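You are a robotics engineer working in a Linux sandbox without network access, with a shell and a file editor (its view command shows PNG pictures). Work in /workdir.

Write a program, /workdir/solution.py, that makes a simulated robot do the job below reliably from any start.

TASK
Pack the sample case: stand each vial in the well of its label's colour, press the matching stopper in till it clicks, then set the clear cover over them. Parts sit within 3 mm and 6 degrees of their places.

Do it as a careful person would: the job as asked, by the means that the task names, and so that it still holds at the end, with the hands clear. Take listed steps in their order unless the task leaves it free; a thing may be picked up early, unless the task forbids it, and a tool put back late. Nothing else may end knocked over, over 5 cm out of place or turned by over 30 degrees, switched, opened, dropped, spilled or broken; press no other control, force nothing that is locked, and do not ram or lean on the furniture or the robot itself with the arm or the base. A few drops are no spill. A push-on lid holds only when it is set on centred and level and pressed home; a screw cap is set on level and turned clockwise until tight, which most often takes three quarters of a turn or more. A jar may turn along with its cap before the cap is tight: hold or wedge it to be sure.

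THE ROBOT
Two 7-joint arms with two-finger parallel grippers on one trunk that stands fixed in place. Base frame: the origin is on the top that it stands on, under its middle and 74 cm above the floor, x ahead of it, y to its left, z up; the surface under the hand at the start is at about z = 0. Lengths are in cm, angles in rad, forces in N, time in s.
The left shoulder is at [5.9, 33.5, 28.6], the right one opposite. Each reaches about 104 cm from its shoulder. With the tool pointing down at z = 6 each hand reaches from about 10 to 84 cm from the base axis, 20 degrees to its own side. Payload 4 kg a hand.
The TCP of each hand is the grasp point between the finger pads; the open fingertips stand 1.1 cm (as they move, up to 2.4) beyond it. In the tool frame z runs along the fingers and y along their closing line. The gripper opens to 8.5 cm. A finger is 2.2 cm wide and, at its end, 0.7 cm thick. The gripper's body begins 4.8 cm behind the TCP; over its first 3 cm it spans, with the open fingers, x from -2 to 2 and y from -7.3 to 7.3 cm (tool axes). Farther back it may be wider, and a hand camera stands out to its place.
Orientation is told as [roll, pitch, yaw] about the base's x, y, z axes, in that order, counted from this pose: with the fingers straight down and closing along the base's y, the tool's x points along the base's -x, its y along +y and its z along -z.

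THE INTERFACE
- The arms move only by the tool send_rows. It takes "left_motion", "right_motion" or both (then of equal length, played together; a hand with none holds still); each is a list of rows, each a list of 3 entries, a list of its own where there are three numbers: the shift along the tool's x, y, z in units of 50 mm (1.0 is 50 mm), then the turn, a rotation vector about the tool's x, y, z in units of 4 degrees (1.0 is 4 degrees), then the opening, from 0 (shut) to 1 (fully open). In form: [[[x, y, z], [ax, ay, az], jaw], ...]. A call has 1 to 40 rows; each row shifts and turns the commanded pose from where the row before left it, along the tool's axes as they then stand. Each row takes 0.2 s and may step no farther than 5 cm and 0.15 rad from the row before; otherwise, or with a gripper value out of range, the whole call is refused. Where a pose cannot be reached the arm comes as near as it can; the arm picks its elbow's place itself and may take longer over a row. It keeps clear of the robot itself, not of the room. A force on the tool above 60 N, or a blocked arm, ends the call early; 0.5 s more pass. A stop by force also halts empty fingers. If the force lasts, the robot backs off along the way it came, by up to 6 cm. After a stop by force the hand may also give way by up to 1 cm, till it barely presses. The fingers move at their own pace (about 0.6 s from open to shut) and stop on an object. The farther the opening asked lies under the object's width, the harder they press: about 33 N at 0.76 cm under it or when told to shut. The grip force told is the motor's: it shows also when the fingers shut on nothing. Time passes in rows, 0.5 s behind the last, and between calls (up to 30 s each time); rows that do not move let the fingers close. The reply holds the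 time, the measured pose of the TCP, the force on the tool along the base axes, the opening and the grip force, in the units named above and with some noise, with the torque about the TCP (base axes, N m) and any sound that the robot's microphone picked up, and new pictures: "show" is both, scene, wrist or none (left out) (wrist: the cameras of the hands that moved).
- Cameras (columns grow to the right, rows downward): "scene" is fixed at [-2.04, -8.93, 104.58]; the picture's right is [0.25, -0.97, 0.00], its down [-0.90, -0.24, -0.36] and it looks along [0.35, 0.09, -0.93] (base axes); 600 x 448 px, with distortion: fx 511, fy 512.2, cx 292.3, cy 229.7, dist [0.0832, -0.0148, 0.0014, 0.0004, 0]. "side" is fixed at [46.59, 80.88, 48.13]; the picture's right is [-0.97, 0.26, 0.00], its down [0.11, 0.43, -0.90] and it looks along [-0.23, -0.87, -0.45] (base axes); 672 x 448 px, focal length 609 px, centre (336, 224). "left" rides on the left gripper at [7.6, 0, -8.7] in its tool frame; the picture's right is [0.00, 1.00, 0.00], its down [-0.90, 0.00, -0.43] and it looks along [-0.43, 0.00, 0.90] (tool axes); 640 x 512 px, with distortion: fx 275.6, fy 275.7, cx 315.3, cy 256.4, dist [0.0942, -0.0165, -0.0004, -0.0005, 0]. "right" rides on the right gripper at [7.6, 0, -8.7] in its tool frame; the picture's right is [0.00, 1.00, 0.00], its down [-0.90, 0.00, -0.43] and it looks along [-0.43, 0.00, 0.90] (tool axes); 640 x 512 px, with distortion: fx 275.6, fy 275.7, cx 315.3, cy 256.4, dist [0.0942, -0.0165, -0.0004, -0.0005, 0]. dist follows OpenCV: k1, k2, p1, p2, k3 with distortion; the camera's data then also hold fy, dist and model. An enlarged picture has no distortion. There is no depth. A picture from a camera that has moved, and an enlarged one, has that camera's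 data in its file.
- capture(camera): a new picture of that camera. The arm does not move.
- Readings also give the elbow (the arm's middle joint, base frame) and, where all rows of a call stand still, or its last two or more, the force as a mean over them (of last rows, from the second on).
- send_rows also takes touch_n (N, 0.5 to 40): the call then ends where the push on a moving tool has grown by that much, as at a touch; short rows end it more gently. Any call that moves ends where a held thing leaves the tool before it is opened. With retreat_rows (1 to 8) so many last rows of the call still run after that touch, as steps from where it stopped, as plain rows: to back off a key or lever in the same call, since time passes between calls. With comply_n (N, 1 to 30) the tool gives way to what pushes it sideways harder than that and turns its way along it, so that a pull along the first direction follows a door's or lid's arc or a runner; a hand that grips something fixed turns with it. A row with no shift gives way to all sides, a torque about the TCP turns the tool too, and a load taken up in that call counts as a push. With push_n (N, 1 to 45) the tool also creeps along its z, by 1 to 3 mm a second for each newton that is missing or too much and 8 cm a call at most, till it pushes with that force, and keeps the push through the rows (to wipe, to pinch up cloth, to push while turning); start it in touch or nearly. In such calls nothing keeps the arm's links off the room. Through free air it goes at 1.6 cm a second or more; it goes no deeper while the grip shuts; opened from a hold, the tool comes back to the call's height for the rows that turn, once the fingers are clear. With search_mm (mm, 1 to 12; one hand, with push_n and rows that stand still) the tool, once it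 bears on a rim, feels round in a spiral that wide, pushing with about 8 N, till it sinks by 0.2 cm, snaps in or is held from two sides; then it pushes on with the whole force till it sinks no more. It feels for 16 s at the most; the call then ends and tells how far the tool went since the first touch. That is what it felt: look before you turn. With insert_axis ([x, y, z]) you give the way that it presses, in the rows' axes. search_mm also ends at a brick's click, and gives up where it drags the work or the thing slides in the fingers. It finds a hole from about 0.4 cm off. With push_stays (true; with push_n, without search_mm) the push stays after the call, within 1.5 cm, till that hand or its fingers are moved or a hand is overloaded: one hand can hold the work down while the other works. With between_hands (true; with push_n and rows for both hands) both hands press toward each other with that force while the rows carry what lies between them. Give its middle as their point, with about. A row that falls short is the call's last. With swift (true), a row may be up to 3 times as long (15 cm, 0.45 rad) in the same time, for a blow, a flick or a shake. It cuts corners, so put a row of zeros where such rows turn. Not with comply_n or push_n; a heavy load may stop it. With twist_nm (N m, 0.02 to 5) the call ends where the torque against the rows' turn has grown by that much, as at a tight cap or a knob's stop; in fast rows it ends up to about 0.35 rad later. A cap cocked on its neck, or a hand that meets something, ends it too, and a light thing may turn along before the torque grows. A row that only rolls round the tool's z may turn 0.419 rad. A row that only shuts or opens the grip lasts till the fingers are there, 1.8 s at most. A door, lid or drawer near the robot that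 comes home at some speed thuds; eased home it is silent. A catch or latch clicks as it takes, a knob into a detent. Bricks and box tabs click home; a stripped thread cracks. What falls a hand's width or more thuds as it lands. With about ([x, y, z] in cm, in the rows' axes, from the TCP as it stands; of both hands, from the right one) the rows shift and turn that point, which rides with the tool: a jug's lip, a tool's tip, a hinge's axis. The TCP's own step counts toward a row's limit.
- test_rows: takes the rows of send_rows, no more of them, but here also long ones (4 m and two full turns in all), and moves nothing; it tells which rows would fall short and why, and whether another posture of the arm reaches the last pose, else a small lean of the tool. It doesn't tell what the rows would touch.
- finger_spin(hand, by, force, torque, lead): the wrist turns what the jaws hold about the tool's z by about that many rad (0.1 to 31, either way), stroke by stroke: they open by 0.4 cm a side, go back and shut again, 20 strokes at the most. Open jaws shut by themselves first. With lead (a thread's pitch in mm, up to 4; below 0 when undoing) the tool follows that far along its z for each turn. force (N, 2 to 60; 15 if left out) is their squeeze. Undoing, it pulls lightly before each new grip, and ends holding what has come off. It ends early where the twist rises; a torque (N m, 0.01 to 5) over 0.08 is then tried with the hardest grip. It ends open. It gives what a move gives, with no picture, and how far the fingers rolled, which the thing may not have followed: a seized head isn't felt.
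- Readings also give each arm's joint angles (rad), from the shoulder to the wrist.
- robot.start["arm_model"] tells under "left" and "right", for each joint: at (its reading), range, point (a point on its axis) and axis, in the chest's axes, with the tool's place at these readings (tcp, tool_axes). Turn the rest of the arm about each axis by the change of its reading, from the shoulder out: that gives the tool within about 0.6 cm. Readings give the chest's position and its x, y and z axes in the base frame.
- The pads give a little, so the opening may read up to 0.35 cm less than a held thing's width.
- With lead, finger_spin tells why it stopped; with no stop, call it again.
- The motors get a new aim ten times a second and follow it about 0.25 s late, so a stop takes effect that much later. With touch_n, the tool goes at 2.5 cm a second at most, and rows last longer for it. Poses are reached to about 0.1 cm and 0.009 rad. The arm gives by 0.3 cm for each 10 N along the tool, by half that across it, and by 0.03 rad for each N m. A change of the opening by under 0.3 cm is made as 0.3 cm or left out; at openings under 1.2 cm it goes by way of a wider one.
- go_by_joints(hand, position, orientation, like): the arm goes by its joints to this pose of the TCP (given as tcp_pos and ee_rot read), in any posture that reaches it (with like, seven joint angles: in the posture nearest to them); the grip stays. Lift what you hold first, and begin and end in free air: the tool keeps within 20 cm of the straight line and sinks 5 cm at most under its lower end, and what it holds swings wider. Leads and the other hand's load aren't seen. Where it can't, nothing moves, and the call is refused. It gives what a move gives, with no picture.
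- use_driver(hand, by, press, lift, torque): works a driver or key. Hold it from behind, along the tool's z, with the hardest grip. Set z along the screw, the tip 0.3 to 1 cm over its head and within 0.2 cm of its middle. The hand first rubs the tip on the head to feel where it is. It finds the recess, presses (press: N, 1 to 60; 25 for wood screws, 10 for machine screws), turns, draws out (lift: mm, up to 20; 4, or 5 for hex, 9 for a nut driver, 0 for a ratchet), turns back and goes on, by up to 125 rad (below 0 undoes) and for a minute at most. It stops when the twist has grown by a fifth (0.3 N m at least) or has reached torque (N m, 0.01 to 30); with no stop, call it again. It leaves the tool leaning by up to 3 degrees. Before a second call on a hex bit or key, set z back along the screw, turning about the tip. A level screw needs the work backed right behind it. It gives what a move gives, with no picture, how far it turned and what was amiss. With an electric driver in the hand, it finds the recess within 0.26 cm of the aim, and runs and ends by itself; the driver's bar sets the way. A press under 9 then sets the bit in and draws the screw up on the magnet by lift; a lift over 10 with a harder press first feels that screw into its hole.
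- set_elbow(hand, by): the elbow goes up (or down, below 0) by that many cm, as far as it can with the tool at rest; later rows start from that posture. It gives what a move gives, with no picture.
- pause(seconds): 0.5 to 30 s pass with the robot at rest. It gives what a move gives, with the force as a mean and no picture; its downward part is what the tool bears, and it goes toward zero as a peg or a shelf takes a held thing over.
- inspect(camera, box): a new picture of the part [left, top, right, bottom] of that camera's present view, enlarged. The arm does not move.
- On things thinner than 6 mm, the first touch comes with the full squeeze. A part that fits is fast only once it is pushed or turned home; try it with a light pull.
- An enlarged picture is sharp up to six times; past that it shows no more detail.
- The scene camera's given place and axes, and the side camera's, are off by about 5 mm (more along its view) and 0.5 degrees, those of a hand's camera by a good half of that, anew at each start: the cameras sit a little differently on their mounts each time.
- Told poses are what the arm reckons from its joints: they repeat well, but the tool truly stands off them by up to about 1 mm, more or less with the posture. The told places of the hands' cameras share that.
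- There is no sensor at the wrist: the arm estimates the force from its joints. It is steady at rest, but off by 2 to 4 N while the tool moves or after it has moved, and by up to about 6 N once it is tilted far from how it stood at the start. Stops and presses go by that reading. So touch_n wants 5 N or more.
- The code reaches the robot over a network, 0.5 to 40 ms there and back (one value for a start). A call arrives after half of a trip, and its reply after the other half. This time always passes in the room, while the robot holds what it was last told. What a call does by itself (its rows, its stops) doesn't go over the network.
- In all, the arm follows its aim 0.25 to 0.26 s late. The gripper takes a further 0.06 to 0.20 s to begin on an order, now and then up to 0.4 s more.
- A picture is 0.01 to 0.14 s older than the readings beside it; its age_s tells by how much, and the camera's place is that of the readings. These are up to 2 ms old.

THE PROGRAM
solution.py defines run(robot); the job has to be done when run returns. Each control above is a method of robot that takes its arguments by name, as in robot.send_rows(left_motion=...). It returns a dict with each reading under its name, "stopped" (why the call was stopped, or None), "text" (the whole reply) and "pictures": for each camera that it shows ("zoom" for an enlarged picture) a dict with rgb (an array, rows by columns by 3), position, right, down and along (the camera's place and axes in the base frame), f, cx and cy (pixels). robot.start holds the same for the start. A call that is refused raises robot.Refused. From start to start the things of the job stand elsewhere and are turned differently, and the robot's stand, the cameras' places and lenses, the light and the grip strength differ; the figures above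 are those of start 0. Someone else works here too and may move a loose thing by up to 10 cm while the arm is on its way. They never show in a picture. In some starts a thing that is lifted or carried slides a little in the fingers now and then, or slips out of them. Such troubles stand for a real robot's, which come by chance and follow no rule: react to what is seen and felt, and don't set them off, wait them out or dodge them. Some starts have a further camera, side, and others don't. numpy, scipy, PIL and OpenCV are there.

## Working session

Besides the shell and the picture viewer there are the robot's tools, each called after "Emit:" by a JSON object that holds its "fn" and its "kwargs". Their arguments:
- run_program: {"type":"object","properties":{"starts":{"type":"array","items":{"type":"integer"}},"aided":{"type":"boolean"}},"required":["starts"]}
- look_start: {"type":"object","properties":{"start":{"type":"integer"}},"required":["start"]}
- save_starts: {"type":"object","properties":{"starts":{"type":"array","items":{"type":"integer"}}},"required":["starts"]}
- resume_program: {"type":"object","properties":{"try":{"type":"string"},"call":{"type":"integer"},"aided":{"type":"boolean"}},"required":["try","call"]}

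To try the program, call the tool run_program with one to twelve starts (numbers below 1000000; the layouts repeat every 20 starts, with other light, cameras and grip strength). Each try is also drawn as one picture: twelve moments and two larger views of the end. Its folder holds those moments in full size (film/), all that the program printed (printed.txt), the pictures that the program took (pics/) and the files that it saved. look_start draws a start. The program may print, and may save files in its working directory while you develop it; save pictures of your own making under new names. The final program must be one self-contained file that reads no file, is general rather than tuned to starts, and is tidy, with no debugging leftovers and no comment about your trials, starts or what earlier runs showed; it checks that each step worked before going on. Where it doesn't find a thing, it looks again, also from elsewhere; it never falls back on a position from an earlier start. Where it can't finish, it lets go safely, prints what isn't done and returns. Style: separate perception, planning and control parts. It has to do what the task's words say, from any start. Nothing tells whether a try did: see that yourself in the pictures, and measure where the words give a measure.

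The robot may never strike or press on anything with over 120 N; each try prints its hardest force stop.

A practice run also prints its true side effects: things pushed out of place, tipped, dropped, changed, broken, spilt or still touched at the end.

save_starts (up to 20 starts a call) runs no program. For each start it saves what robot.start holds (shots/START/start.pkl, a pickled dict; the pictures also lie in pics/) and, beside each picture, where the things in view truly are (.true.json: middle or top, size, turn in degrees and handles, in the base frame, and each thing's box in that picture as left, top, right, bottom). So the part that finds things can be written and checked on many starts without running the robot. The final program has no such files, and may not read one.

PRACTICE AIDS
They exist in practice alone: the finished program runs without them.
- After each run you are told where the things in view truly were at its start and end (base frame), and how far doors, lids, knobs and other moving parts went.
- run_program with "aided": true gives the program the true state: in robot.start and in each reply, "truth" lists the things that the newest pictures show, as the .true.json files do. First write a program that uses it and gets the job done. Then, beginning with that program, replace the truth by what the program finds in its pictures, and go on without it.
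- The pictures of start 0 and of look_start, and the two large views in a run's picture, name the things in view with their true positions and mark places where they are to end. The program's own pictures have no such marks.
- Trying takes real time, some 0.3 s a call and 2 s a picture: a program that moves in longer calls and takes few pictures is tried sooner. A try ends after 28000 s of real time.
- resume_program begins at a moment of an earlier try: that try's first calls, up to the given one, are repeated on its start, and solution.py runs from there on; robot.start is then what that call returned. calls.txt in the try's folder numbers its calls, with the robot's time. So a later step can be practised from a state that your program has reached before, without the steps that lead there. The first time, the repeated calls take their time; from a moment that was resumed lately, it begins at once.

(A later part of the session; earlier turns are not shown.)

View /workdir/view/a.png

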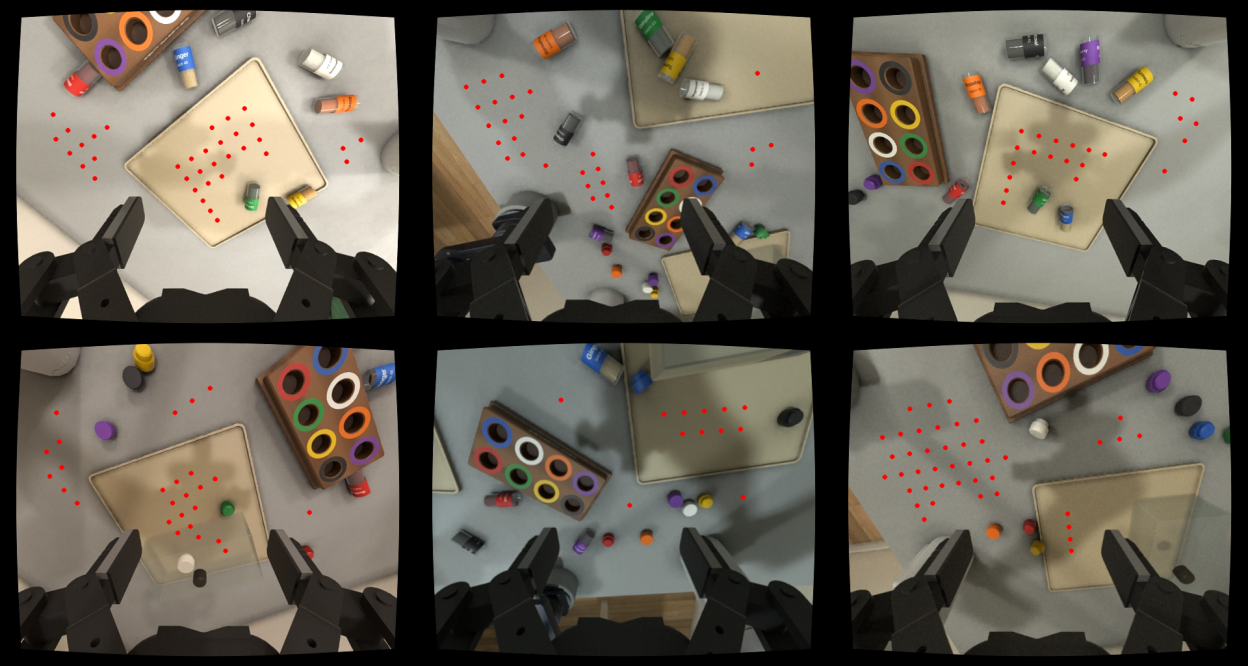

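```bash
cd /workdir; wc -l dev/parts/*.py; cat dev/parts/00_head.py dev/parts/10_view.py
```

```text
  173 dev/parts/00_head.py
  265 dev/parts/10_view.py
  400 dev/parts/20_parts.py
  400 dev/parts/30_plan.py
  229 dev/parts/40_control.py
  452 dev/parts/50_task.py
 1919 total
"""Pack the sample case: vials into their wells, stoppers pressed in, the cover on top.

Lengths are in cm, angles in rad, forces in N, all in the robot's base frame unless told otherwise.
The file has five parts: geometry, perception, planning, control and the task itself.
"""
from collections import Counter
from contextlib import suppress
from copy import copy
from dataclasses import dataclass
from functools import lru_cache, partial
from itertools import chain, islice, product

import cv2
import numpy as np
from scipy import ndimage
from scipy.optimize import least_squares, linear_sum_assignment
from scipy.spatial.transform import Rotation

# ======================================================================================
# Geometry: frames, solids, and the measures of the parts and of the robot
# ======================================================================================

UP = np.array([0.0, 0.0, 1.0])
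TOOL_DOWN = np.diag([-1.0, 1.0, -1.0])

TRAY_FLOOR = 0.4
CASE_SIZE = (20.0, 10.4, 3.2)
CASE_LEDGE = 1.2                       # height of the wells' floors and of the cover's seat
WELLS = np.array([[x, y] for x in (6.9, 2.3, -2.3, -6.9) for y in (2.3, -2.3)])
RING_RADII = (1.35, 2.0)
VIAL_RADIUS, VIAL_HEIGHT = 1.2, 5.5
LABEL = (2.43, 5.0)                    # lower and upper edge, above the vial's foot
PLUG_RADIUS, PLUG_HEIGHT = 1.0, 0.8
HEAD_RADIUS, TOP_RADIUS, STOPPER_HEIGHT = 1.3, 1.185, 2.0
COVER_SIZE = (19.8, 10.2, 7.25)
COVER_WALL = 0.25
KNOB_RADIUS, KNOB_TOP = 1.1, 9.2
HEIGHTS = {"vial": VIAL_HEIGHT, "stopper": STOPPER_HEIGHT, "cover": KNOB_TOP}
GRIP_HEIGHTS = {"vial": 4.0, "stopper": 1.4, "cover": 8.4}      # where the pads take a part, above its foot
GRIP_WIDTHS = {"vial": 2 * VIAL_RADIUS, "stopper": 2 * HEAD_RADIUS, "cover": 2 * KNOB_RADIUS}

FULL_OPENING = 8.5
WORK_OPENING = 3.6                     # to reach round a part and to let go of it
FINGERTIP = 2.4                        # beyond the TCP, at the small openings used here
UPPER_ARM, FOREARM = 42.1, 31.4
WRIST = 31.0                           # behind the TCP
CAMERA_SEAT = np.array([7.6, 0.0, -8.7])


def wrap(angle, period=2 * np.pi):
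    return (angle + period / 2) % period - period / 2


def unit(vectors):
    return vectors / np.maximum(np.linalg.norm(vectors, axis=-1, keepdims=True), 1e-9)


def heading(yaw):
    return np.array([np.cos(yaw), np.sin(yaw), 0.0])


def turned(yaw, tilt=0.0):
    """Axes that are tilted about y, then turned about the vertical."""
    return Rotation.from_euler("xyz", [0.0, tilt, yaw]).as_matrix()


class Frame:
    """An origin p and axes R (as columns)."""

    def __init__(self, p, R=None):
        self.p = np.array(p, float)
        self.R = np.eye(3) if R is None else R

    def __matmul__(self, other):
        return Frame(self.place(other.p), self.R @ other.R)

    def inverse(self):
        return Frame(-self.p @ self.R, self.R.T)

    def place(self, points):
        return np.asarray(points) @ self.R.T + self.p

    def local(self, points):
        return (np.asarray(points) - self.p) @ self.R

    @property
    def axis(self):
        return self.R[:, 2]

    @property
    def yaw(self):
        return np.arctan2(-self.R[0, 1], self.R[1, 1])


def along(axis, foot=(0, 0, 0)):
    """A frame with this z axis."""
    return Frame(foot, turned(np.arctan2(axis[1], axis[0]), np.arctan2(np.hypot(axis[0], axis[1]), axis[2])))


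class Solid:
    """A box, or with round set the cylinder inside it, between two corners given in a frame."""

    def __init__(self, frame, low, high, round=False):
        self.frame = frame @ Frame((np.array(low) + high) / 2)
        self.half = np.abs(np.array(high) - low) / 2
        self.round = round

    def distance(self, points):
        local = np.abs(self.frame.local(points))
        if self.round:
            out = np.stack([np.hypot(local[..., 0], local[..., 1]), local[..., 2]], -1) - self.half[1:]
        else:
            out = local - self.half
        return np.linalg.norm(np.maximum(out, 0), axis=-1) + np.minimum(out.max(-1), 0)

    def skin(self, spacing):
        """Points on the surface, no farther apart than spacing."""
        steps = [np.linspace(-1, 1, int(np.ceil(2 * half / spacing)) + 1) for half in self.half]
        points = np.stack(np.meshgrid(*steps), -1).reshape(-1, 3)
        points = points[np.abs(points).max(1) == 1]
        if self.round:
            points[:, :2] = unit(points[:, :2]) * np.abs(points[:, :2]).max(1, keepdims=True)
        return self.frame.place(points * self.half)


def cylinder(frame, radius, low, high):
    return Solid(frame, (-radius, -radius, low), (radius, radius, high), round=True)


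def block(frame, size):
    return Solid(frame, (-size[0] / 2, -size[1] / 2, 0), (size[0] / 2, size[1] / 2, size[2]))


def part_solids(kind, frame):
    """The bulk of a part whose frame lies in the middle of its underside."""
    if kind == "vial":
        return [cylinder(frame, VIAL_RADIUS, 0, VIAL_HEIGHT)]
    if kind == "stopper":
        return [cylinder(frame, HEAD_RADIUS, PLUG_HEIGHT, STOPPER_HEIGHT),
                cylinder(frame, PLUG_RADIUS, 0, PLUG_HEIGHT)]
    if kind == "cover":
        return [block(frame, COVER_SIZE), cylinder(frame, KNOB_RADIUS, COVER_SIZE[2], KNOB_TOP)]
    return [block(frame, CASE_SIZE)]


def finger_solids(tool, opening):
    """Pads, their backs and the links that carry them."""
    solids = []
    for side in (1, -1):
        inner = side * opening / 2
        solids += [Solid(tool, (-1.1, inner, -1.4), (1.1, inner + side * 0.7, FINGERTIP)),
                   Solid(tool, (-0.7, inner + side * 0.7, -1.6), (0.7, inner + side * 1.45, 1.8)),
                   Solid(tool, (-1.5, inner, -3.4), (1.5, inner + side * 3.3, -1.5)),
                   Solid(tool, (-1.9, inner, -5.3), (1.9, side * (5.1 + opening / 4), -3.2)),
                   Solid(tool, (-1.9, 0, -10.0), (1.9, side * 7.0, -4.7))]
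    return solids


def housing_solids(tool):
    """The hand behind the fingers: body, plug, camera and wrist."""
    return [cylinder(tool, 3.8, -10.0, -4.7), cylinder(tool, 4.0, -WRIST, -10.0),
            Solid(tool, (-5.3, -2.5, -12.0), (-3.0, 2.5, -8.0)),
            Solid(tool, (3.0, -1.9, -11.5), (9.9, 1.9, -7.9)),
            Solid(tool, (3.5, -4.6, -17.0), (8.0, 4.6, -13.0))]


def stand_solids(shoulders):
    """The arms' bases, with the margin that the robot keeps from them, and the scene camera's pole."""
    origin = Frame((0, 0, 0))
    bases = [cylinder(Frame((*xy, 0)), 5.4, 0, 34) for xy in shoulders]
    return bases + [cylinder(origin, 5.2, 0, 9), Solid(origin, (-10.5, -3.8, 7), (7.0, 3.8, 11)),
                    cylinder(Frame((0, 0, 10), turned(0.0, -0.27)), 2.4, 0, 60)]


# ======================================================================================
# Perception: parts are found by matching their outlines to a picture's edges
# ======================================================================================

def sample(image, pixels):
    """The image's values at pixels of shape (..., 2); zero outside of it."""
    flat = np.ascontiguousarray(pixels, np.float32).reshape(-1, 2)
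    width = 1024
    padded = np.resize(flat, (len(flat) // width + 1, width, 2))
    values = cv2.remap(image, padded, None, cv2.INTER_LINEAR)
    return values.reshape(-1, *image.shape[2:])[:len(flat)].reshape(pixels.shape[:-1] + image.shape[2:])


class View:
    """One picture without lens distortion, with its camera's frame and its edges."""

    def __init__(self, picture, scale=1.0):
        self.K = np.array([[picture["f"], 0, picture["cx"]],
                           [0, picture.get("fy", picture["f"]), picture["cy"]], [0, 0, 1.0]])
        self.K = np.array([[scale, 0, (scale - 1) / 2], [0, scale, (scale - 1) / 2], [0, 0, 1]]) @ self.K
        self.camera = Frame(picture["position"], np.array([picture[k] for k in ("right", "down", "along")]).T)
        self.rgb = cv2.resize(np.float32(picture["rgb"]), None, fx=scale, fy=scale, interpolation=cv2.INTER_AREA)
        self.clear = np.ones(self.rgb.shape[:2], np.float32)
        if picture.get("dist") is not None:
            self.rgb, self.clear = (cv2.undistort(image, self.K, np.array(picture["dist"], float))
                                    for image in (self.rgb, self.clear))
        self.clear = cv2.erode((self.clear > 0.99).astype(np.float32), np.ones((5, 5)), borderValue=0)
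        self.white = np.full(3, 200.0)
        self._find_edges()

    def _find_edges(self):
        """Gradients of each colour channel, and the edges' direction as a doubled angle."""
        tone = cv2.GaussianBlur(np.sqrt(self.rgb + 4), (0, 0), 0.7)
        self.gx, self.gy = (cv2.Sobel(tone, cv2.CV_32F, dx, 1 - dx, scale=1 / 8) for dx in (1, 0))
        xx, yy, xy = (self.gx ** 2).sum(2), (self.gy ** 2).sum(2), (self.gx * self.gy).sum(2)
        self.grain = max(float(np.sqrt(np.median(xx + yy))), 0.01)
        field = np.dstack([xx - yy, 2 * xy, xx + yy])
        field = cv2.GaussianBlur(field, (0, 0), 0.6)
        self.directions = field[..., :2] / (field[..., 2:] + (2.5 * self.grain) ** 2)
        light = np.dstack([self.gx.sum(2), self.gy.sum(2)])
        self.faint_edges = light / (np.linalg.norm(light, axis=2, keepdims=True) + 2 * self.grain)

    def project(self, points):
        q = self.camera.local(points) @ self.K.T
        return np.where(q[..., 2:] > 1, q[..., :2] / np.maximum(q[..., 2:], 1), -1e3)

    def project_edges(self, points, tangents):
        """Pixels and unit normals of points on curves."""
        pixels = self.project(points)
        step = tangents @ (self.camera.R @ self.K.T)
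        along = unit(step[..., :2] - pixels * step[..., 2:])
        return pixels, np.stack([-along[..., 1], along[..., 0]], -1)

    def on_plane(self, pixels, height):
        rays = np.insert(pixels, 2, 1.0, axis=-1) @ np.linalg.inv(self.K).T @ self.camera.R.T
        return self.camera.p + rays * (height - self.camera.p[2]) / np.minimum(rays[..., 2:], -1e-3)

    def without(self, solids, margin=2, above=0.0):
        """The same view with what the solids cover blanked. What is lower than above may show in front of them."""
        covered = np.zeros(self.clear.shape, np.uint8)
        for solid in solids:
            points = np.maximum(solid.skin(max(solid.half.max() / 4, 0.5)), (-np.inf, -np.inf, above))
            q = self.camera.local(points) @ self.K.T
            q = q[q[:, 2] > 0.5]
            if len(q) > 2:
                pixels = np.clip(q[:, :2] / q[:, 2:], -2e4, 2e4)
                cv2.fillConvexPoly(covered, cv2.convexHull(np.round(pixels).astype(np.int32)), 1)
        view = copy(self)
        view.clear = self.clear * (cv2.dilate(covered, np.ones((2 * margin + 1,) * 2, np.uint8)) == 0)
        return view

    def sees(self, points):
        return sample(self.clear, self.project(points)) > 0.5

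    def match(self, points, tangents, least_share=0.75):
        """How well edges run along each outline, from -1 to 1; it counts less if little of it is in sight."""
        pixels, normals = self.project_edges(points, tangents)
        found, clear = sample(self.directions, pixels), sample(self.clear, pixels)
        nx, ny = normals[..., 0], normals[..., 1]
        agreement = found[..., 0] * (nx * nx - ny * ny) + found[..., 1] * 2 * nx * ny
        return (agreement * clear).mean(-1) / np.maximum(clear.mean(-1), least_share)

    def nearest_edges(self, pixels, normals, reach):
        """For each pixel, the distance along its normal to the best edge within reach, and a weight."""
        offsets = np.linspace(-reach, reach, 2 * int(max(2 * reach, 4)) + 1)
        line = pixels[:, None] + offsets[:, None] * normals[:, None]
        gx, gy = sample(self.gx, line), sample(self.gy, line)
        nx, ny = normals[:, 0, None, None], normals[:, 1, None, None]
        across = np.linalg.norm(gx * nx + gy * ny, axis=-1)
        along = np.linalg.norm(gy * nx - gx * ny, axis=-1)
        left, middle, right = across[:, :-2], across[:, 1:-1], across[:, 2:]
        peaks = (middle >= left) & (middle > right) & (middle > 1.5 * along[:, 1:-1])
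        peaks &= sample(self.clear, line[:, 1:-1]) > 0.99
        best = np.argmax(peaks * np.sqrt(middle) * np.exp(-(offsets[1:-1] / reach) ** 2), axis=1)
        left, middle, right, found = (a[np.arange(len(best)), best] for a in (left, middle, right, peaks))
        between = 0.5 * (left - right) / np.minimum(left - 2 * middle + right, -1e-9)
        distance = offsets[best + 1] + found * between * (offsets[1] - offsets[0])
        return distance, found * middle ** 2 / (middle ** 2 + (3 * self.grain) ** 2)

    def is_bare(self, places, radius):
        """Whether the surface round each place shows no edge."""
        strength = cv2.dilate(np.sqrt((self.gx ** 2 + self.gy ** 2).sum(2)), np.ones((5, 5)))
        pixels = self.project(level_circles(places, np.linspace(0.5, radius, 4), 40)[0])
        return ((sample(strength, pixels) < 0.45) & (sample(self.clear, pixels) > 0.99)).all(-1)

    def colour(self, points):
        """The typical colour at the points that are in sight, as a share of white."""
        seen = self.sees(points)
        if seen.mean() < 0.3:
            return None
        return np.median(sample(self.rgb, self.project(points[seen])), axis=0) / self.white


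def fit(outlines, start, spread, reaches=(4.0, 2.5, 1.5)):
    """Move parameters till the outlines lie on edges.

    outlines(parameters) lists (view, points, tangents); spread tells how far each parameter
    is expected to lie from its start; reaches are the pixel distances searched, round by round.
    """
    start, spread = np.array(start, float), np.array(spread, float)

    def pixels_at(scaled):
        return np.concatenate([view.project(points) for view, points, _ in outlines(start + scaled * spread)])

    scaled, nudges = np.zeros(len(start)), np.eye(len(start))
    for reach in np.repeat(reaches, 2):
        found = []
        for view, points, tangents in outlines(start + scaled * spread):
            pixels, normals = view.project_edges(points, tangents)
            found.append((pixels, normals, *view.nearest_edges(pixels, normals, reach)))
        pixels, normals, miss, trust = (np.concatenate(column) for column in zip(*found))
        slope = np.stack([((pixels_at(scaled + 0.01 * n) - pixels) * normals).sum(1) / 0.01 for n in nudges], 1)
        step = np.zeros(len(start))
        for _ in range(4):
            weight = trust / (1 + ((miss - slope @ step) / (reach / 3)) ** 2) ** 2 / (reach / 1.5) ** 2
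            step = np.linalg.solve(slope.T @ (slope * weight[:, None]) + nudges, slope.T @ (weight * miss) - scaled)
        scaled += step
    return start + scaled * spread


def circle(centres, radius, u, v, angles):
    """Points and tangents at these angles of circles in the planes of u and v."""
    cos, sin = np.cos(angles)[..., None], np.sin(angles)[..., None]
    u, v = u[..., None, :], v[..., None, :]
    points = centres[..., None, :] + radius * (cos * u + sin * v)
    return points, np.broadcast_to(cos * v - sin * u, points.shape)


def joined(curves):
    return tuple(np.concatenate(column, axis=-2) for column in zip(*curves))


def full_turn(count):
    return (np.arange(count) + 0.5) * 2 * np.pi / count


def level_circles(centres, radii, count):
    return joined([circle(centres, radius, *np.eye(3)[:2], full_turn(count)) for radius in radii])


def ground_grid(view, centre, height, spacing, reach):
    """A level grid round centre, and which of its points are in sight and within reach of it."""
    steps = np.arange(-reach, reach, spacing)
    x, y = np.meshgrid(centre[0] + steps, centre[1] + steps, indexing="ij")
    grid = np.dstack([x, y, np.full(x.shape, height)])
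    return grid, view.sees(grid) & (np.hypot(steps[:, None], steps) < reach)


def match_many(view, outline, places):
    """The match of outline(places), worked out in portions."""
    portions = np.array_split(places, len(places) // 4000 + 1)
    return np.concatenate([view.match(*outline(portion)) for portion in portions if len(portion)] + [[]])


# -------------------------------------------------------------------------------------- the case

def case_frame(x, y, yaw):
    return Frame((x, y, 0), turned(yaw))


def well_centres(case, height=CASE_SIZE[2]):
    return case.place(np.insert(WELLS, 2, height, axis=1))


def flat(outline):
    return tuple(a.reshape(-1, 3) for a in outline)


def case_outline(case):
    return flat(level_circles(well_centres(case), RING_RADII[1:], 32))


def stopper_tops(contents):
    return np.array([frame.place(STOPPER_HEIGHT * UP) for kind, frame in contents if kind == "stopper"]).reshape(-1, 3)


def refine_case(view, case, contents=()):
    """Fit the case by its rings and its stoppers' tops; gives it and its match.

    contents lists the kind of each packed part and its frame in the case.
    """
    rings = view.without([solid for kind, frame in contents for solid in part_solids(kind, case @ frame)], 1)
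    tops = stopper_tops(contents)

    def outlines(q):
        marks = [(rings, *case_outline(case_frame(*q)))]
        if len(tops):
            marks.append((view, *flat(level_circles(case_frame(*q).place(tops), (TOP_RADIUS,), 32))))
        return marks

    found = fit(outlines, (*case.p[:2], case.yaw), (1.0, 1.0, 0.1))
    agreement, in_sight = np.sum([(seen.match(points, tangents, least_share=1.0) * len(points), seen.sees(points).sum())
                                  for seen, points, tangents in outlines(found)], axis=0)
    return case_frame(*found), agreement / max(in_sight, 50)


def search_case(view, reach, yaw_near=0.0, contents=()):
    """The best place for the case within reach of the camera, and its match."""
    spacing = 0.25
    marks = [(CASE_SIZE[2], RING_RADII, WELLS)]
    marks += [(tops[0, 2], (TOP_RADIUS,), tops[:, :2]) for tops in [stopper_tops(contents)] if len(tops)]
    maps = []
    for height, radii, places in marks:
        grid, seen = ground_grid(view, view.camera.p, height, spacing, reach)
        scores = np.zeros(seen.shape, np.float32)
        scores[seen] = match_many(view, lambda centres: level_circles(centres, radii, 12), grid[seen])
        maps.append((cv2.GaussianBlur(np.maximum(scores, 0) ** 2 - 0.04 * seen, (0, 0), 0.7), places))
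    best = (-1.0, None)
    for yaw in yaw_near + np.arange(-np.pi / 2, np.pi / 2, 0.03):
        total = sum(np.roll(scores, -shift, axis=(0, 1)) for scores, places in maps
                    for shift in np.round(places @ turned(yaw)[:2, :2].T / spacing).astype(int))
        if total.max() > best[0]:
            best = (total.max(), case_frame(*grid.reshape(-1, 3)[total.argmax(), :2], yaw))
    return refine_case(view, best[1], contents)


def ring_colours(view, case):
    return [view.colour(level_circles(centre, (1.55, 1.8), 16)[0]) for centre in well_centres(case)]


def mount_error(numbers):
    """A camera's true frame in its told frame, from a shift and a rotation vector."""
    return Frame(numbers[:3], Rotation.from_rotvec(numbers[3:]).as_matrix())


def calibrate(views, cases):
    """Find a hand camera's mount error and the case together, from where each view puts the case."""
    def as_told(view, q):
        return view.camera @ (view.camera @ mount_error(q[3:])).inverse()

    def misses(q):
        return np.concatenate([q[3:] / spread[3:]] + [
            np.ravel(view.project(as_told(view, q).place(well_centres(case_frame(*q[:3]))))
                     - view.project(well_centres(case))) for view, case in zip(views, cases)])

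    def outlines(q):
        points, tangents = case_outline(case_frame(*q[:3]))
        return [(view, as_told(view, q).place(points), tangents) for view in views]

    spread = np.array((1.0, 1.0, 0.1) + (0.3,) * 3 + (0.005,) * 3)
    rough = least_squares(misses, (*cases[0].p[:2], cases[0].yaw) + (0,) * 6).x
    found = fit(outlines, rough, spread, (4.0, 3.0, 2.0, 1.5))
    return mount_error(found[3:]), case_frame(*found[:3])
```

```bash
cd /workdir; cat dev/parts/20_parts.py
```

```text
# -------------------------------------------------------------------------------------- round parts

# The drum that shows best on each round part: radius, lower and upper end, radius of the upper end.
DRUMS = {"vial": (1.205, *LABEL, 1.205), "stopper": (1.262, 0.79, STOPPER_HEIGHT, TOP_RADIUS),
         "cover": (KNOB_RADIUS, 7.27, 9.18, 0.95)}


def facing(eye, feet, axis, radius):
    """Axes across a drum, the first toward the eye, and half the angle of the side that the eye sees."""
    across = eye - feet
    across = across - (across @ axis)[..., None] * axis
    distance = np.maximum(np.linalg.norm(across, axis=-1, keepdims=True), radius * 1.05)
    return unit(across), np.cross(axis, unit(across)), np.arccos(radius / distance)


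def drum_outline(kind, eye, feet, axis=UP, detail=1):
    """The upper end of a part's drum, the near half of its lower end, and its two flanks."""
    radius, low, high, top_radius = DRUMS[kind]
    u, v, half = facing(eye, feet, axis, radius)
    top = full_turn(14 * detail) if kind != "cover" else np.linspace(1.5, 4.8, 10 * detail)
    curves = [circle(feet + high * axis, top_radius, u, v, top),
              circle(feet + low * axis, radius, u, v, half * np.linspace(-0.9, 0.9, 8 * detail))]
    for height in np.linspace(low, high, (4 if kind == "vial" else 2) * detail + 2)[1:-1]:
        points = circle(feet + height * axis, radius, u, v, half * np.array([-1, 1]))[0]
        curves.append((points, np.broadcast_to(axis, points.shape)))
    return joined(curves)


def paint_points(kind, eye, frame):
    """Points that show a part's own colour."""
    radius, low, high, _ = DRUMS[kind]
    u, v, half = facing(eye, frame.p, frame.axis, radius)
    if kind == "vial":
        middles = frame.p + np.linspace(low + 0.4, high - 0.4, 6)[:, None] * frame.axis
        return circle(middles, radius, u, v, half * np.linspace(-0.65, 0.65, 9))[0].reshape(-1, 3)
    return joined([circle(frame.p + high * frame.axis, r, u, v, full_turn(12)) for r in (0.35, 0.75)])[0]


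def part_match(view, kind, frame):
    return float(view.match(*drum_outline(kind, view.camera.p, frame.p, frame.axis, detail=2)))


def refine_standing(views, kind, foot):
    """Fit a standing part's foot; only several views can tell its height."""
    def outlines(foot):
        return [(view, *drum_outline(kind, view.camera.p, foot, detail=3)) for view in views]

    return fit(outlines, foot, (0.5, 0.5, 0.1 if len(views) == 1 else 0.5), (2.5, 1.5))


def search_standing(view, kind, centre, reach, least=0.45):
    """The feet of what looks like a standing part round centre, with their matches, the best first."""
    grid, seen = ground_grid(view, centre, centre[2] + DRUMS[kind][2], 0.2, reach)
    feet = grid - DRUMS[kind][2] * UP
    scores = np.zeros(seen.shape)
    scores[seen] = match_many(view, lambda at: drum_outline(kind, view.camera.p, at), feet[seen])
    peaks = (scores == ndimage.maximum_filter(scores, 7)) & (scores > least - 0.1)
    feet = [refine_standing([view], kind, foot) for foot in feet[peaks][np.argsort(-scores[peaks])[:24]]]
    found = [(part_match(view, kind, Frame(foot)), foot) for foot in feet]
    return sorted((entry for entry in found if entry[0] > least), key=lambda entry: -entry[0])


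# -------------------------------------------------------------------------------------- fallen parts

# The narrower drum under the first: a vial's contents, a stopper's plug. Its last radius is the lower end's.
NECKS = {"vial": (1.0, 0.2, LABEL[0], 1.0), "stopper": (1.0, 0.0, PLUG_HEIGHT, 0.9)}
MIDDLES = {"vial": VIAL_HEIGHT / 2, "stopper": STOPPER_HEIGHT / 2}
LEAST_SUPPORT = 3.8


def about(kind, middle, axis):
    """The frame of a part with this middle and axis."""
    return along(axis, middle - MIDDLES[kind] * unit(axis))


def body_edges(kind, eye, spacing):
    """The rims and flanks of both of a part's drums, in its own frame, with the eye given in that frame."""
    radius, low, high, top_radius = DRUMS[kind]
    _, bottom, _, bottom_radius = NECKS[kind]
    curves = [level_circles(z * UP, (r,), int(2 * np.pi * r / spacing))
              for r, z in ((top_radius, high), (radius, low), (bottom_radius, bottom))]
    for r, start, end, _ in (DRUMS[kind], NECKS[kind]):
        u, v, half = facing(eye, np.zeros(3), UP, r)
        heights = np.linspace(start, end, 2 * int((end - start) / spacing) + 1)[1::2]
        points = circle(heights[:, None] * UP, r, u, v, half * np.array([-1, 1]))[0].reshape(-1, 3)
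        curves.append((points, np.broadcast_to(UP, points.shape)))
    return joined(curves)


def body_outline(kind, eye, frame, spacing=0.38):
    """The edges of a part that show from the eye, whichever way it lies, in the part's frame."""
    eye = frame.local(eye)
    points, tangents = body_edges(kind, eye, spacing)
    rays = unit(eye - points)
    ahead = points + np.array([0.15, 0.4, 0.8, 1.3, 2.0, 2.8])[:, None, None] * rays
    shows = np.abs((rays * tangents).sum(1)) < 0.9
    for radius, low, high, _ in (DRUMS[kind], NECKS[kind]):
        inside = (np.hypot(ahead[..., 0], ahead[..., 1]) < radius - 0.04) & (low < ahead[..., 2]) & (ahead[..., 2] < high)
        shows &= ~inside.any(0)
    return points[shows], tangents[shows]


def placed(frame, outline):
    return frame.place(outline[0]), outline[1] @ frame.R.T


def body_match(view, kind, frame):
    return float(view.match(*placed(frame, body_outline(kind, view.camera.p, frame, 0.15))))


def body_support(views, kind, frame, shifts=np.zeros((1, 3))):
    """How many cm of edges speak for a part in this frame, less those that speak against it, at each shift."""
    support = 0.0
    for view in views:
        points, tangents = placed(frame, body_outline(kind, view.camera.p, frame, 0.2))
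        support += 0.2 * len(points) * (view.match(points + shifts[:, None], tangents) - 0.3)
    return support / len(views)


def refine_body(views, kind, frame, height_spread=0.1):
    """Fit a part's place and the way that it points."""
    middle = frame @ Frame(MIDDLES[kind] * UP)

    def moved(q):
        axes = middle.R @ Rotation.from_rotvec((*q[3:], 0.0)).as_matrix()
        return Frame(middle.p + q[:3] - MIDDLES[kind] * axes[:, 2], axes)

    def outlines(q):
        return [(view, *placed(moved(q), shape)) for view, shape in zip(views, shapes)]

    shapes = [body_outline(kind, view.camera.p, frame, 0.15) for view in views]
    return moved(fit(outlines, np.zeros(5), (0.5, 0.5, height_spread, 0.2, 0.2), (3.0, 2.0, 1.5)))


def resting_height(kind, axis):
    """How high a part's middle is over what it rests on."""
    return MIDDLES[kind] if abs(axis[2]) > 0.7 else GRIP_WIDTHS[kind] / 2


def leaning_axes(leans, count):
    return [np.sin(lean) * heading(yaw) + np.cos(lean) * UP for lean in leans for yaw in full_turn(count)]


def best_posture(views, kind, middle):
    """The frame of the part that is about at middle, whichever way it points, and its support."""
    steps = np.linspace(-0.75, 0.75, 11)
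    shifts = np.array(list(product(steps, steps, steps[1:-1:2])))
    rough = []
    for axis in [UP, -UP] + leaning_axes((1.25, 1.57), 30) + leaning_axes((0.4, 0.8, 1.9, 2.3, 2.7), 12):
        frame = about(kind, middle, axis)
        support = body_support(views, kind, frame, shifts)
        rough.append((support.max(), Frame(frame.p + shifts[support.argmax()], frame.R)))
    rough.sort(key=lambda entry: -entry[0])
    frames = [refine_body(views, kind, frame, 0.5) for _, frame in rough[:14]]
    return max(((frame, body_support(views, kind, frame)[0]) for frame in frames), key=lambda entry: entry[1])


def search_bodies(view, kind, floor):
    """The frames of what looks like a part in any posture, the best first; floor(places) tells what it rests on."""
    grid, seen = ground_grid(view, view.camera.p, 0.0, 0.25, 29)
    grid[..., 2] = floor(grid)
    axes = [UP, -UP] + leaning_axes((np.pi / 2,), 24 if kind == "vial" else 12)
    scores = np.zeros(seen.shape + (len(axes),), np.float32)
    for row, column in product(range(0, len(grid), 20), repeat=2):
        tile = np.s_[row:row + 20, column:column + 20]
        places = grid[tile][seen[tile]]
        for index, axis in enumerate(axes if len(places) else []):
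            frame = about(kind, places.mean(0) + resting_height(kind, axis) * UP, axis)
            points, tangents = placed(frame, body_outline(kind, view.camera.p, frame))
            scores[tile][seen[tile], index] = view.match(points + (places - places.mean(0))[:, None], tangents)
    best = scores.max(-1)
    peaks = (best == ndimage.maximum_filter(best, 7)) & (best > 0.42)
    frames = []
    for peak in np.argwhere(peaks)[np.argsort(-best[peaks])[:40]]:
        axis = axes[scores[tuple(peak)].argmax()]
        frames.append(refine_body([view], kind, about(kind, grid[tuple(peak)] + resting_height(kind, axis) * UP, axis)))
    matches = [body_match(view, kind, frame) for frame in frames]
    return [frames[index] for index in np.argsort(matches)[::-1] if matches[index] > 0.56]


# -------------------------------------------------------------------------------------- colours

COLOURS = ("red", "orange", "yellow", "green", "blue", "purple", "white", "black")
HUES = np.array([2.0, 22.0, 46.0, 131.0, 221.0, 272.0])         # degrees
HUE_SPREADS = np.array([5.0, 5.0, 5.0, 14.0, 9.0, 11.0])
LEAST_SATURATIONS = np.array([0.42, 0.42, 0.42, 0.27, 0.27, 0.27])
WRONG_COLOUR = 9.0                                              # a misfit above this rules a colour out


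def colour_misfits(rgb, lightness):
    """How badly each of COLOURS fits; lightness is about 1.3 for white and 0.4 for black."""
    hue = cv2.cvtColor(np.float32([[rgb]]), cv2.COLOR_RGB2HSV)[0, 0, 0]
    saturation = np.ptp(rgb) / (rgb.max() + 0.15)
    vivid = (wrap(hue - HUES, 360) / HUE_SPREADS) ** 2 + (np.maximum(LEAST_SATURATIONS - saturation, 0) / 0.05) ** 2
    shade = np.maximum(np.log([1.0 / lightness, lightness / 0.68]), 0) / 0.1
    return np.concatenate([vivid, shade ** 2 + (max(saturation - 0.16, 0) / 0.05) ** 2])


def part_misfits(view, kind, frame):
    """The colour misfits of a part in a view, or None where its colour doesn't show."""
    rgb = view.colour(paint_points(kind, view.camera.p, frame))
    ground = view.colour(level_circles(frame.p, (2.4, 3.0), 16)[0])
    steep = unit(view.camera.p - frame.place(DRUMS[kind][2] * UP)) @ frame.axis > np.cos(0.25)
    if rgb is None or (kind == "vial" and steep):
        return None
    contrast = 1.0 if ground is None else rgb.mean() / ground.mean()
    upright = abs(frame.axis[2])
    light = 0.95 - 0.37 * upright if kind == "vial" else 0.85 + 0.15 * upright      # steep faces catch less
    return colour_misfits(rgb, np.sqrt(rgb.mean() * contrast) / light)


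def read_rings(views, case):
    """The white ring's colour in these views, and each colour's well (None if a ring is unclear)."""
    seen = np.array([[np.full(3, np.nan) if rgb is None else rgb for rgb in ring_colours(view, case)]
                     for view in views])
    if np.isnan(seen).all(0).any():
        return None, None
    rings = np.nanmedian(seen, axis=0)
    white = rings[rings.min(1).argmax()]
    misfits = np.array([colour_misfits(rgb, 1.2 * rgb.mean()) for rgb in rings / white])
    colours, wells = linear_sum_assignment(misfits.T)
    if misfits[wells, colours].max() > 2 * WRONG_COLOUR:
        return None, None
    return white * views[0].white, dict(zip(COLOURS, wells))


# -------------------------------------------------------------------------------------- the cover

def cover_lines(shifts):
    """The level edges of the cover in its own frame, each moved outward by shifts.

    Gives points of shape (edges, shifts, along, 3) and each edge's direction. Long edges come in halves.
    """
    lines, directions = [], []
    for (inset, height), side in product(((0.0, COVER_SIZE[2]), (COVER_WALL / 2, 0.0)), (1, -1)):
        for along, middle in ((0, -4.7), (0, 4.7), (1, 0.0)):
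            points = np.full((len(shifts), 48, 3), height)
            points[..., along] = middle + np.linspace(-4.6, 4.6, 48)
            points[..., 1 - along] = side * (COVER_SIZE[1 - along] / 2 - inset + shifts[:, None])
            lines.append(points)
            directions.append(np.eye(3)[along])
    return np.array(lines), np.array(directions)[:, None, None]


def cover_sharpness(views, cover, slack):
    """How much of the pictures' faint edges runs along the cover's edges, within slack of them."""
    points, directions = cover_lines(np.arange(-slack, slack + 0.01, 0.05))
    total = 0.0
    for view in views:
        pixels, normals = view.project_edges(cover.place(points), directions @ cover.R.T)
        steps = (sample(view.faint_edges, pixels) * normals).sum(-1) * sample(view.clear, pixels)
        total += (steps.mean(-1) ** 2).mean()
    return total / len(views)


def best_of(measure, values):
    """The value at which the measure peaks, found between the values that were tried."""
    scores = np.array([measure(value) for value in values])
    middle = int(np.clip(scores.argmax(), 2, len(values) - 3))
    curve, slope, _ = np.polyfit(values[middle - 2:middle + 3] - values[middle], scores[middle - 2:middle + 3], 2)
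    step = values[1] - values[0]
    return values[middle] + np.clip(-slope / (2 * curve), -2 * step, 2 * step) if curve < 0 else values[scores.argmax()]


def turn_cover(views, foot):
    """The frame of the cover that stands with its middle at foot."""
    yaw = best_of(lambda yaw: cover_sharpness(views, Frame(foot, turned(yaw)), 0.2), np.arange(0, np.pi, 0.02))
    yaw = best_of(lambda yaw: cover_sharpness(views, Frame(foot, turned(yaw)), 0.4),
                  yaw + np.linspace(-0.04, 0.04, 17))
    return Frame(foot, turned(yaw))


# -------------------------------------------------------------------------------------- parts in the hand

def grip_frame(grip):
    """A held part in the tool's frame, from its foot (3), the tool's tilt to it, and its spin."""
    return Frame(grip[:3], TOOL_DOWN @ turned(0.0, -grip[3]) @ turned(grip[4]))


def grip_between(tool, frame):
    """The grip that the pads give on a part: it is centred between them and lies in their plane."""
    foot, axis = tool.local(frame.p), frame.axis @ tool.R
    return np.array([foot[0], 0.0, foot[2], np.arctan2(axis[0], -axis[2]), wrap(frame.yaw - tool.yaw)])


def slid(kind, grip, change):
    """The grip after the part has shifted (3) and has tilted (1) about the point where it is held."""
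    pivot = GRIP_HEIGHTS[kind] * UP
    moved = grip + np.append(change, 0.0)
    moved[:3] += grip_frame(grip).R @ pivot - grip_frame(moved).R @ pivot
    return moved


def search_grip(view, tool, kind, grip):
    """Look for the held part all over the pads, in case it has slid."""
    shifts = np.array([(x, 0.0, z) for x in np.arange(-1.0, 1.01, 0.1) for z in np.arange(-1.0, 2.01, 0.1)])
    best = (-np.inf, None)
    for tilt in np.arange(-0.5, 0.51, 0.05):
        frame = tool @ grip_frame(slid(kind, grip, (0, 0, 0, tilt)))
        if unit(view.camera.p - frame.place(HEIGHTS[kind] * UP)) @ frame.axis > np.cos(0.4) and abs(tilt) > 0.01:
            continue
        scores = view.match(*drum_outline(kind, view.camera.p, frame.p + shifts @ tool.R.T, frame.axis, detail=2))
        scores = scores - 0.15 * np.linalg.norm(shifts, axis=1) - 0.4 * abs(tilt)
        if scores.max() > best[0]:
            best = (scores.max(), np.append(shifts[scores.argmax()], tilt))
    return slid(kind, grip, best[1])


def refine_grip(view, tool, kind, grip):
    """Fit the grip to an enlarged view of the fingers; gives it and its match."""
    def outlines(change):
        frame = tool @ grip_frame(slid(kind, grip, change))
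        return [(view, *drum_outline(kind, view.camera.p, frame.p, frame.axis, detail=6))]

    grip = slid(kind, grip, fit(outlines, np.zeros(4), (0.25, 0.15, 0.25, 0.06), (14.0, 9.0, 6.0, 3.5)))
    return grip, part_match(view, kind, tool @ grip_frame(grip))


def refine_cover_grip(view, tool, grip):
    """The knob tells neither the cover's spin nor its exact tilt: take both from the cover's edges."""
    def changed(spin, tilt):
        return slid("cover", grip + (0, 0, 0, 0, spin), (0, 0, 0, tilt))

    def sharpness(spin, tilt, slack):
        return cover_sharpness([view], tool @ grip_frame(changed(spin, tilt)), slack)

    spin = best_of(lambda spin: sharpness(spin, 0.0, 0.4), np.linspace(-0.06, 0.06, 25))
    return changed(spin, 0.0)


# -------------------------------------------------------------------------------------- the survey

@dataclass
class Sighting:
    """Something that looks like a standing part in one view."""
    view: View
    kind: str
    foot: np.ndarray
    match: float

    @property
    def slant(self):
        """How far the foot would be misjudged for each cm that the part's height is."""
        ray = self.view.camera.p - self.foot - DRUMS[self.kind][2] * UP
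        return ray[:2] / ray[2]

    def lies_on(self, kind, frame):
        """Whether it is only a look at that part."""
        return in_line(self.view, self.foot + DRUMS[self.kind][2] * UP, kind, frame)


def in_line(view, point, kind, frame):
    """Whether the ray to a point meets the drum of a part."""
    drum = frame.place(np.linspace(*DRUMS[kind][1:3], 5)[:, None] * UP)
    return np.linalg.norm(np.cross(drum - view.camera.p, unit(point - view.camera.p)), axis=1).min() < 1.0


class Survey:
    """Collects sightings. A part counts as found once two views from apart put it at the same place."""

    def __init__(self, kinds):
        self.kinds = kinds
        self.sightings, self.unexplained = [], []

    def add(self, view):
        below = np.append(view.camera.p[:2], 0.6 * TRAY_FLOOR)
        self.sightings += [Sighting(view, kind, foot, match) for kind in self.kinds
                           for match, foot in search_standing(view, kind, below, 33)]

    def _agreeing(self, sightings):
        """The best group of sightings that agree on a place, or None."""
        groups = []
        for first in sightings:
            group = {id(s.view): s for s in sightings[::-1]
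                     if s.kind == first.kind and np.linalg.norm(s.foot[:2] - first.foot[:2]) < 0.6}.values()
            seconds = [s.match for s in group if np.linalg.norm(s.slant - first.slant) > 0.3]
            if seconds and first.match + max(seconds) > 1.15:
                groups.append((first.match + max(seconds) + 0.1 * min(len(group), 4), list(group)))
        return max(groups, key=lambda entry: entry[0])[1] if groups else None

    def findings(self, known):
        """Yields kind, frame and colour misfits (a list) of what stands about beside the known (kind, frame)."""
        left = [s for s in self.sightings if not any(s.lies_on(*part) for part in known)]
        while group := self._agreeing(left):
            kind, views = group[0].kind, [s.view for s in group]
            frame = Frame(refine_standing(views, kind, np.mean([s.foot for s in group], axis=0)))
            left = [s for s in left if not s.lies_on(kind, frame) and not any(s is other for other in group)]
            misfits = [m for m in (part_misfits(view, kind, frame) for view in views) if m is not None]
            if kind == "cover":
                yield kind, turn_cover(views, frame.p), []
            elif misfits and np.median(misfits, axis=0).min() < WRONG_COLOUR:
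                yield kind, frame, misfits
        self.unexplained = left

    def leads(self, kinds):
        """Where the last two views showed something that is worth another look."""
        recent = list(dict.fromkeys(s.view for s in self.sightings))[-2:]
        return [s.foot for s in self.unexplained if s.kind in kinds and s.match > 0.65 and s.view in recent]
```

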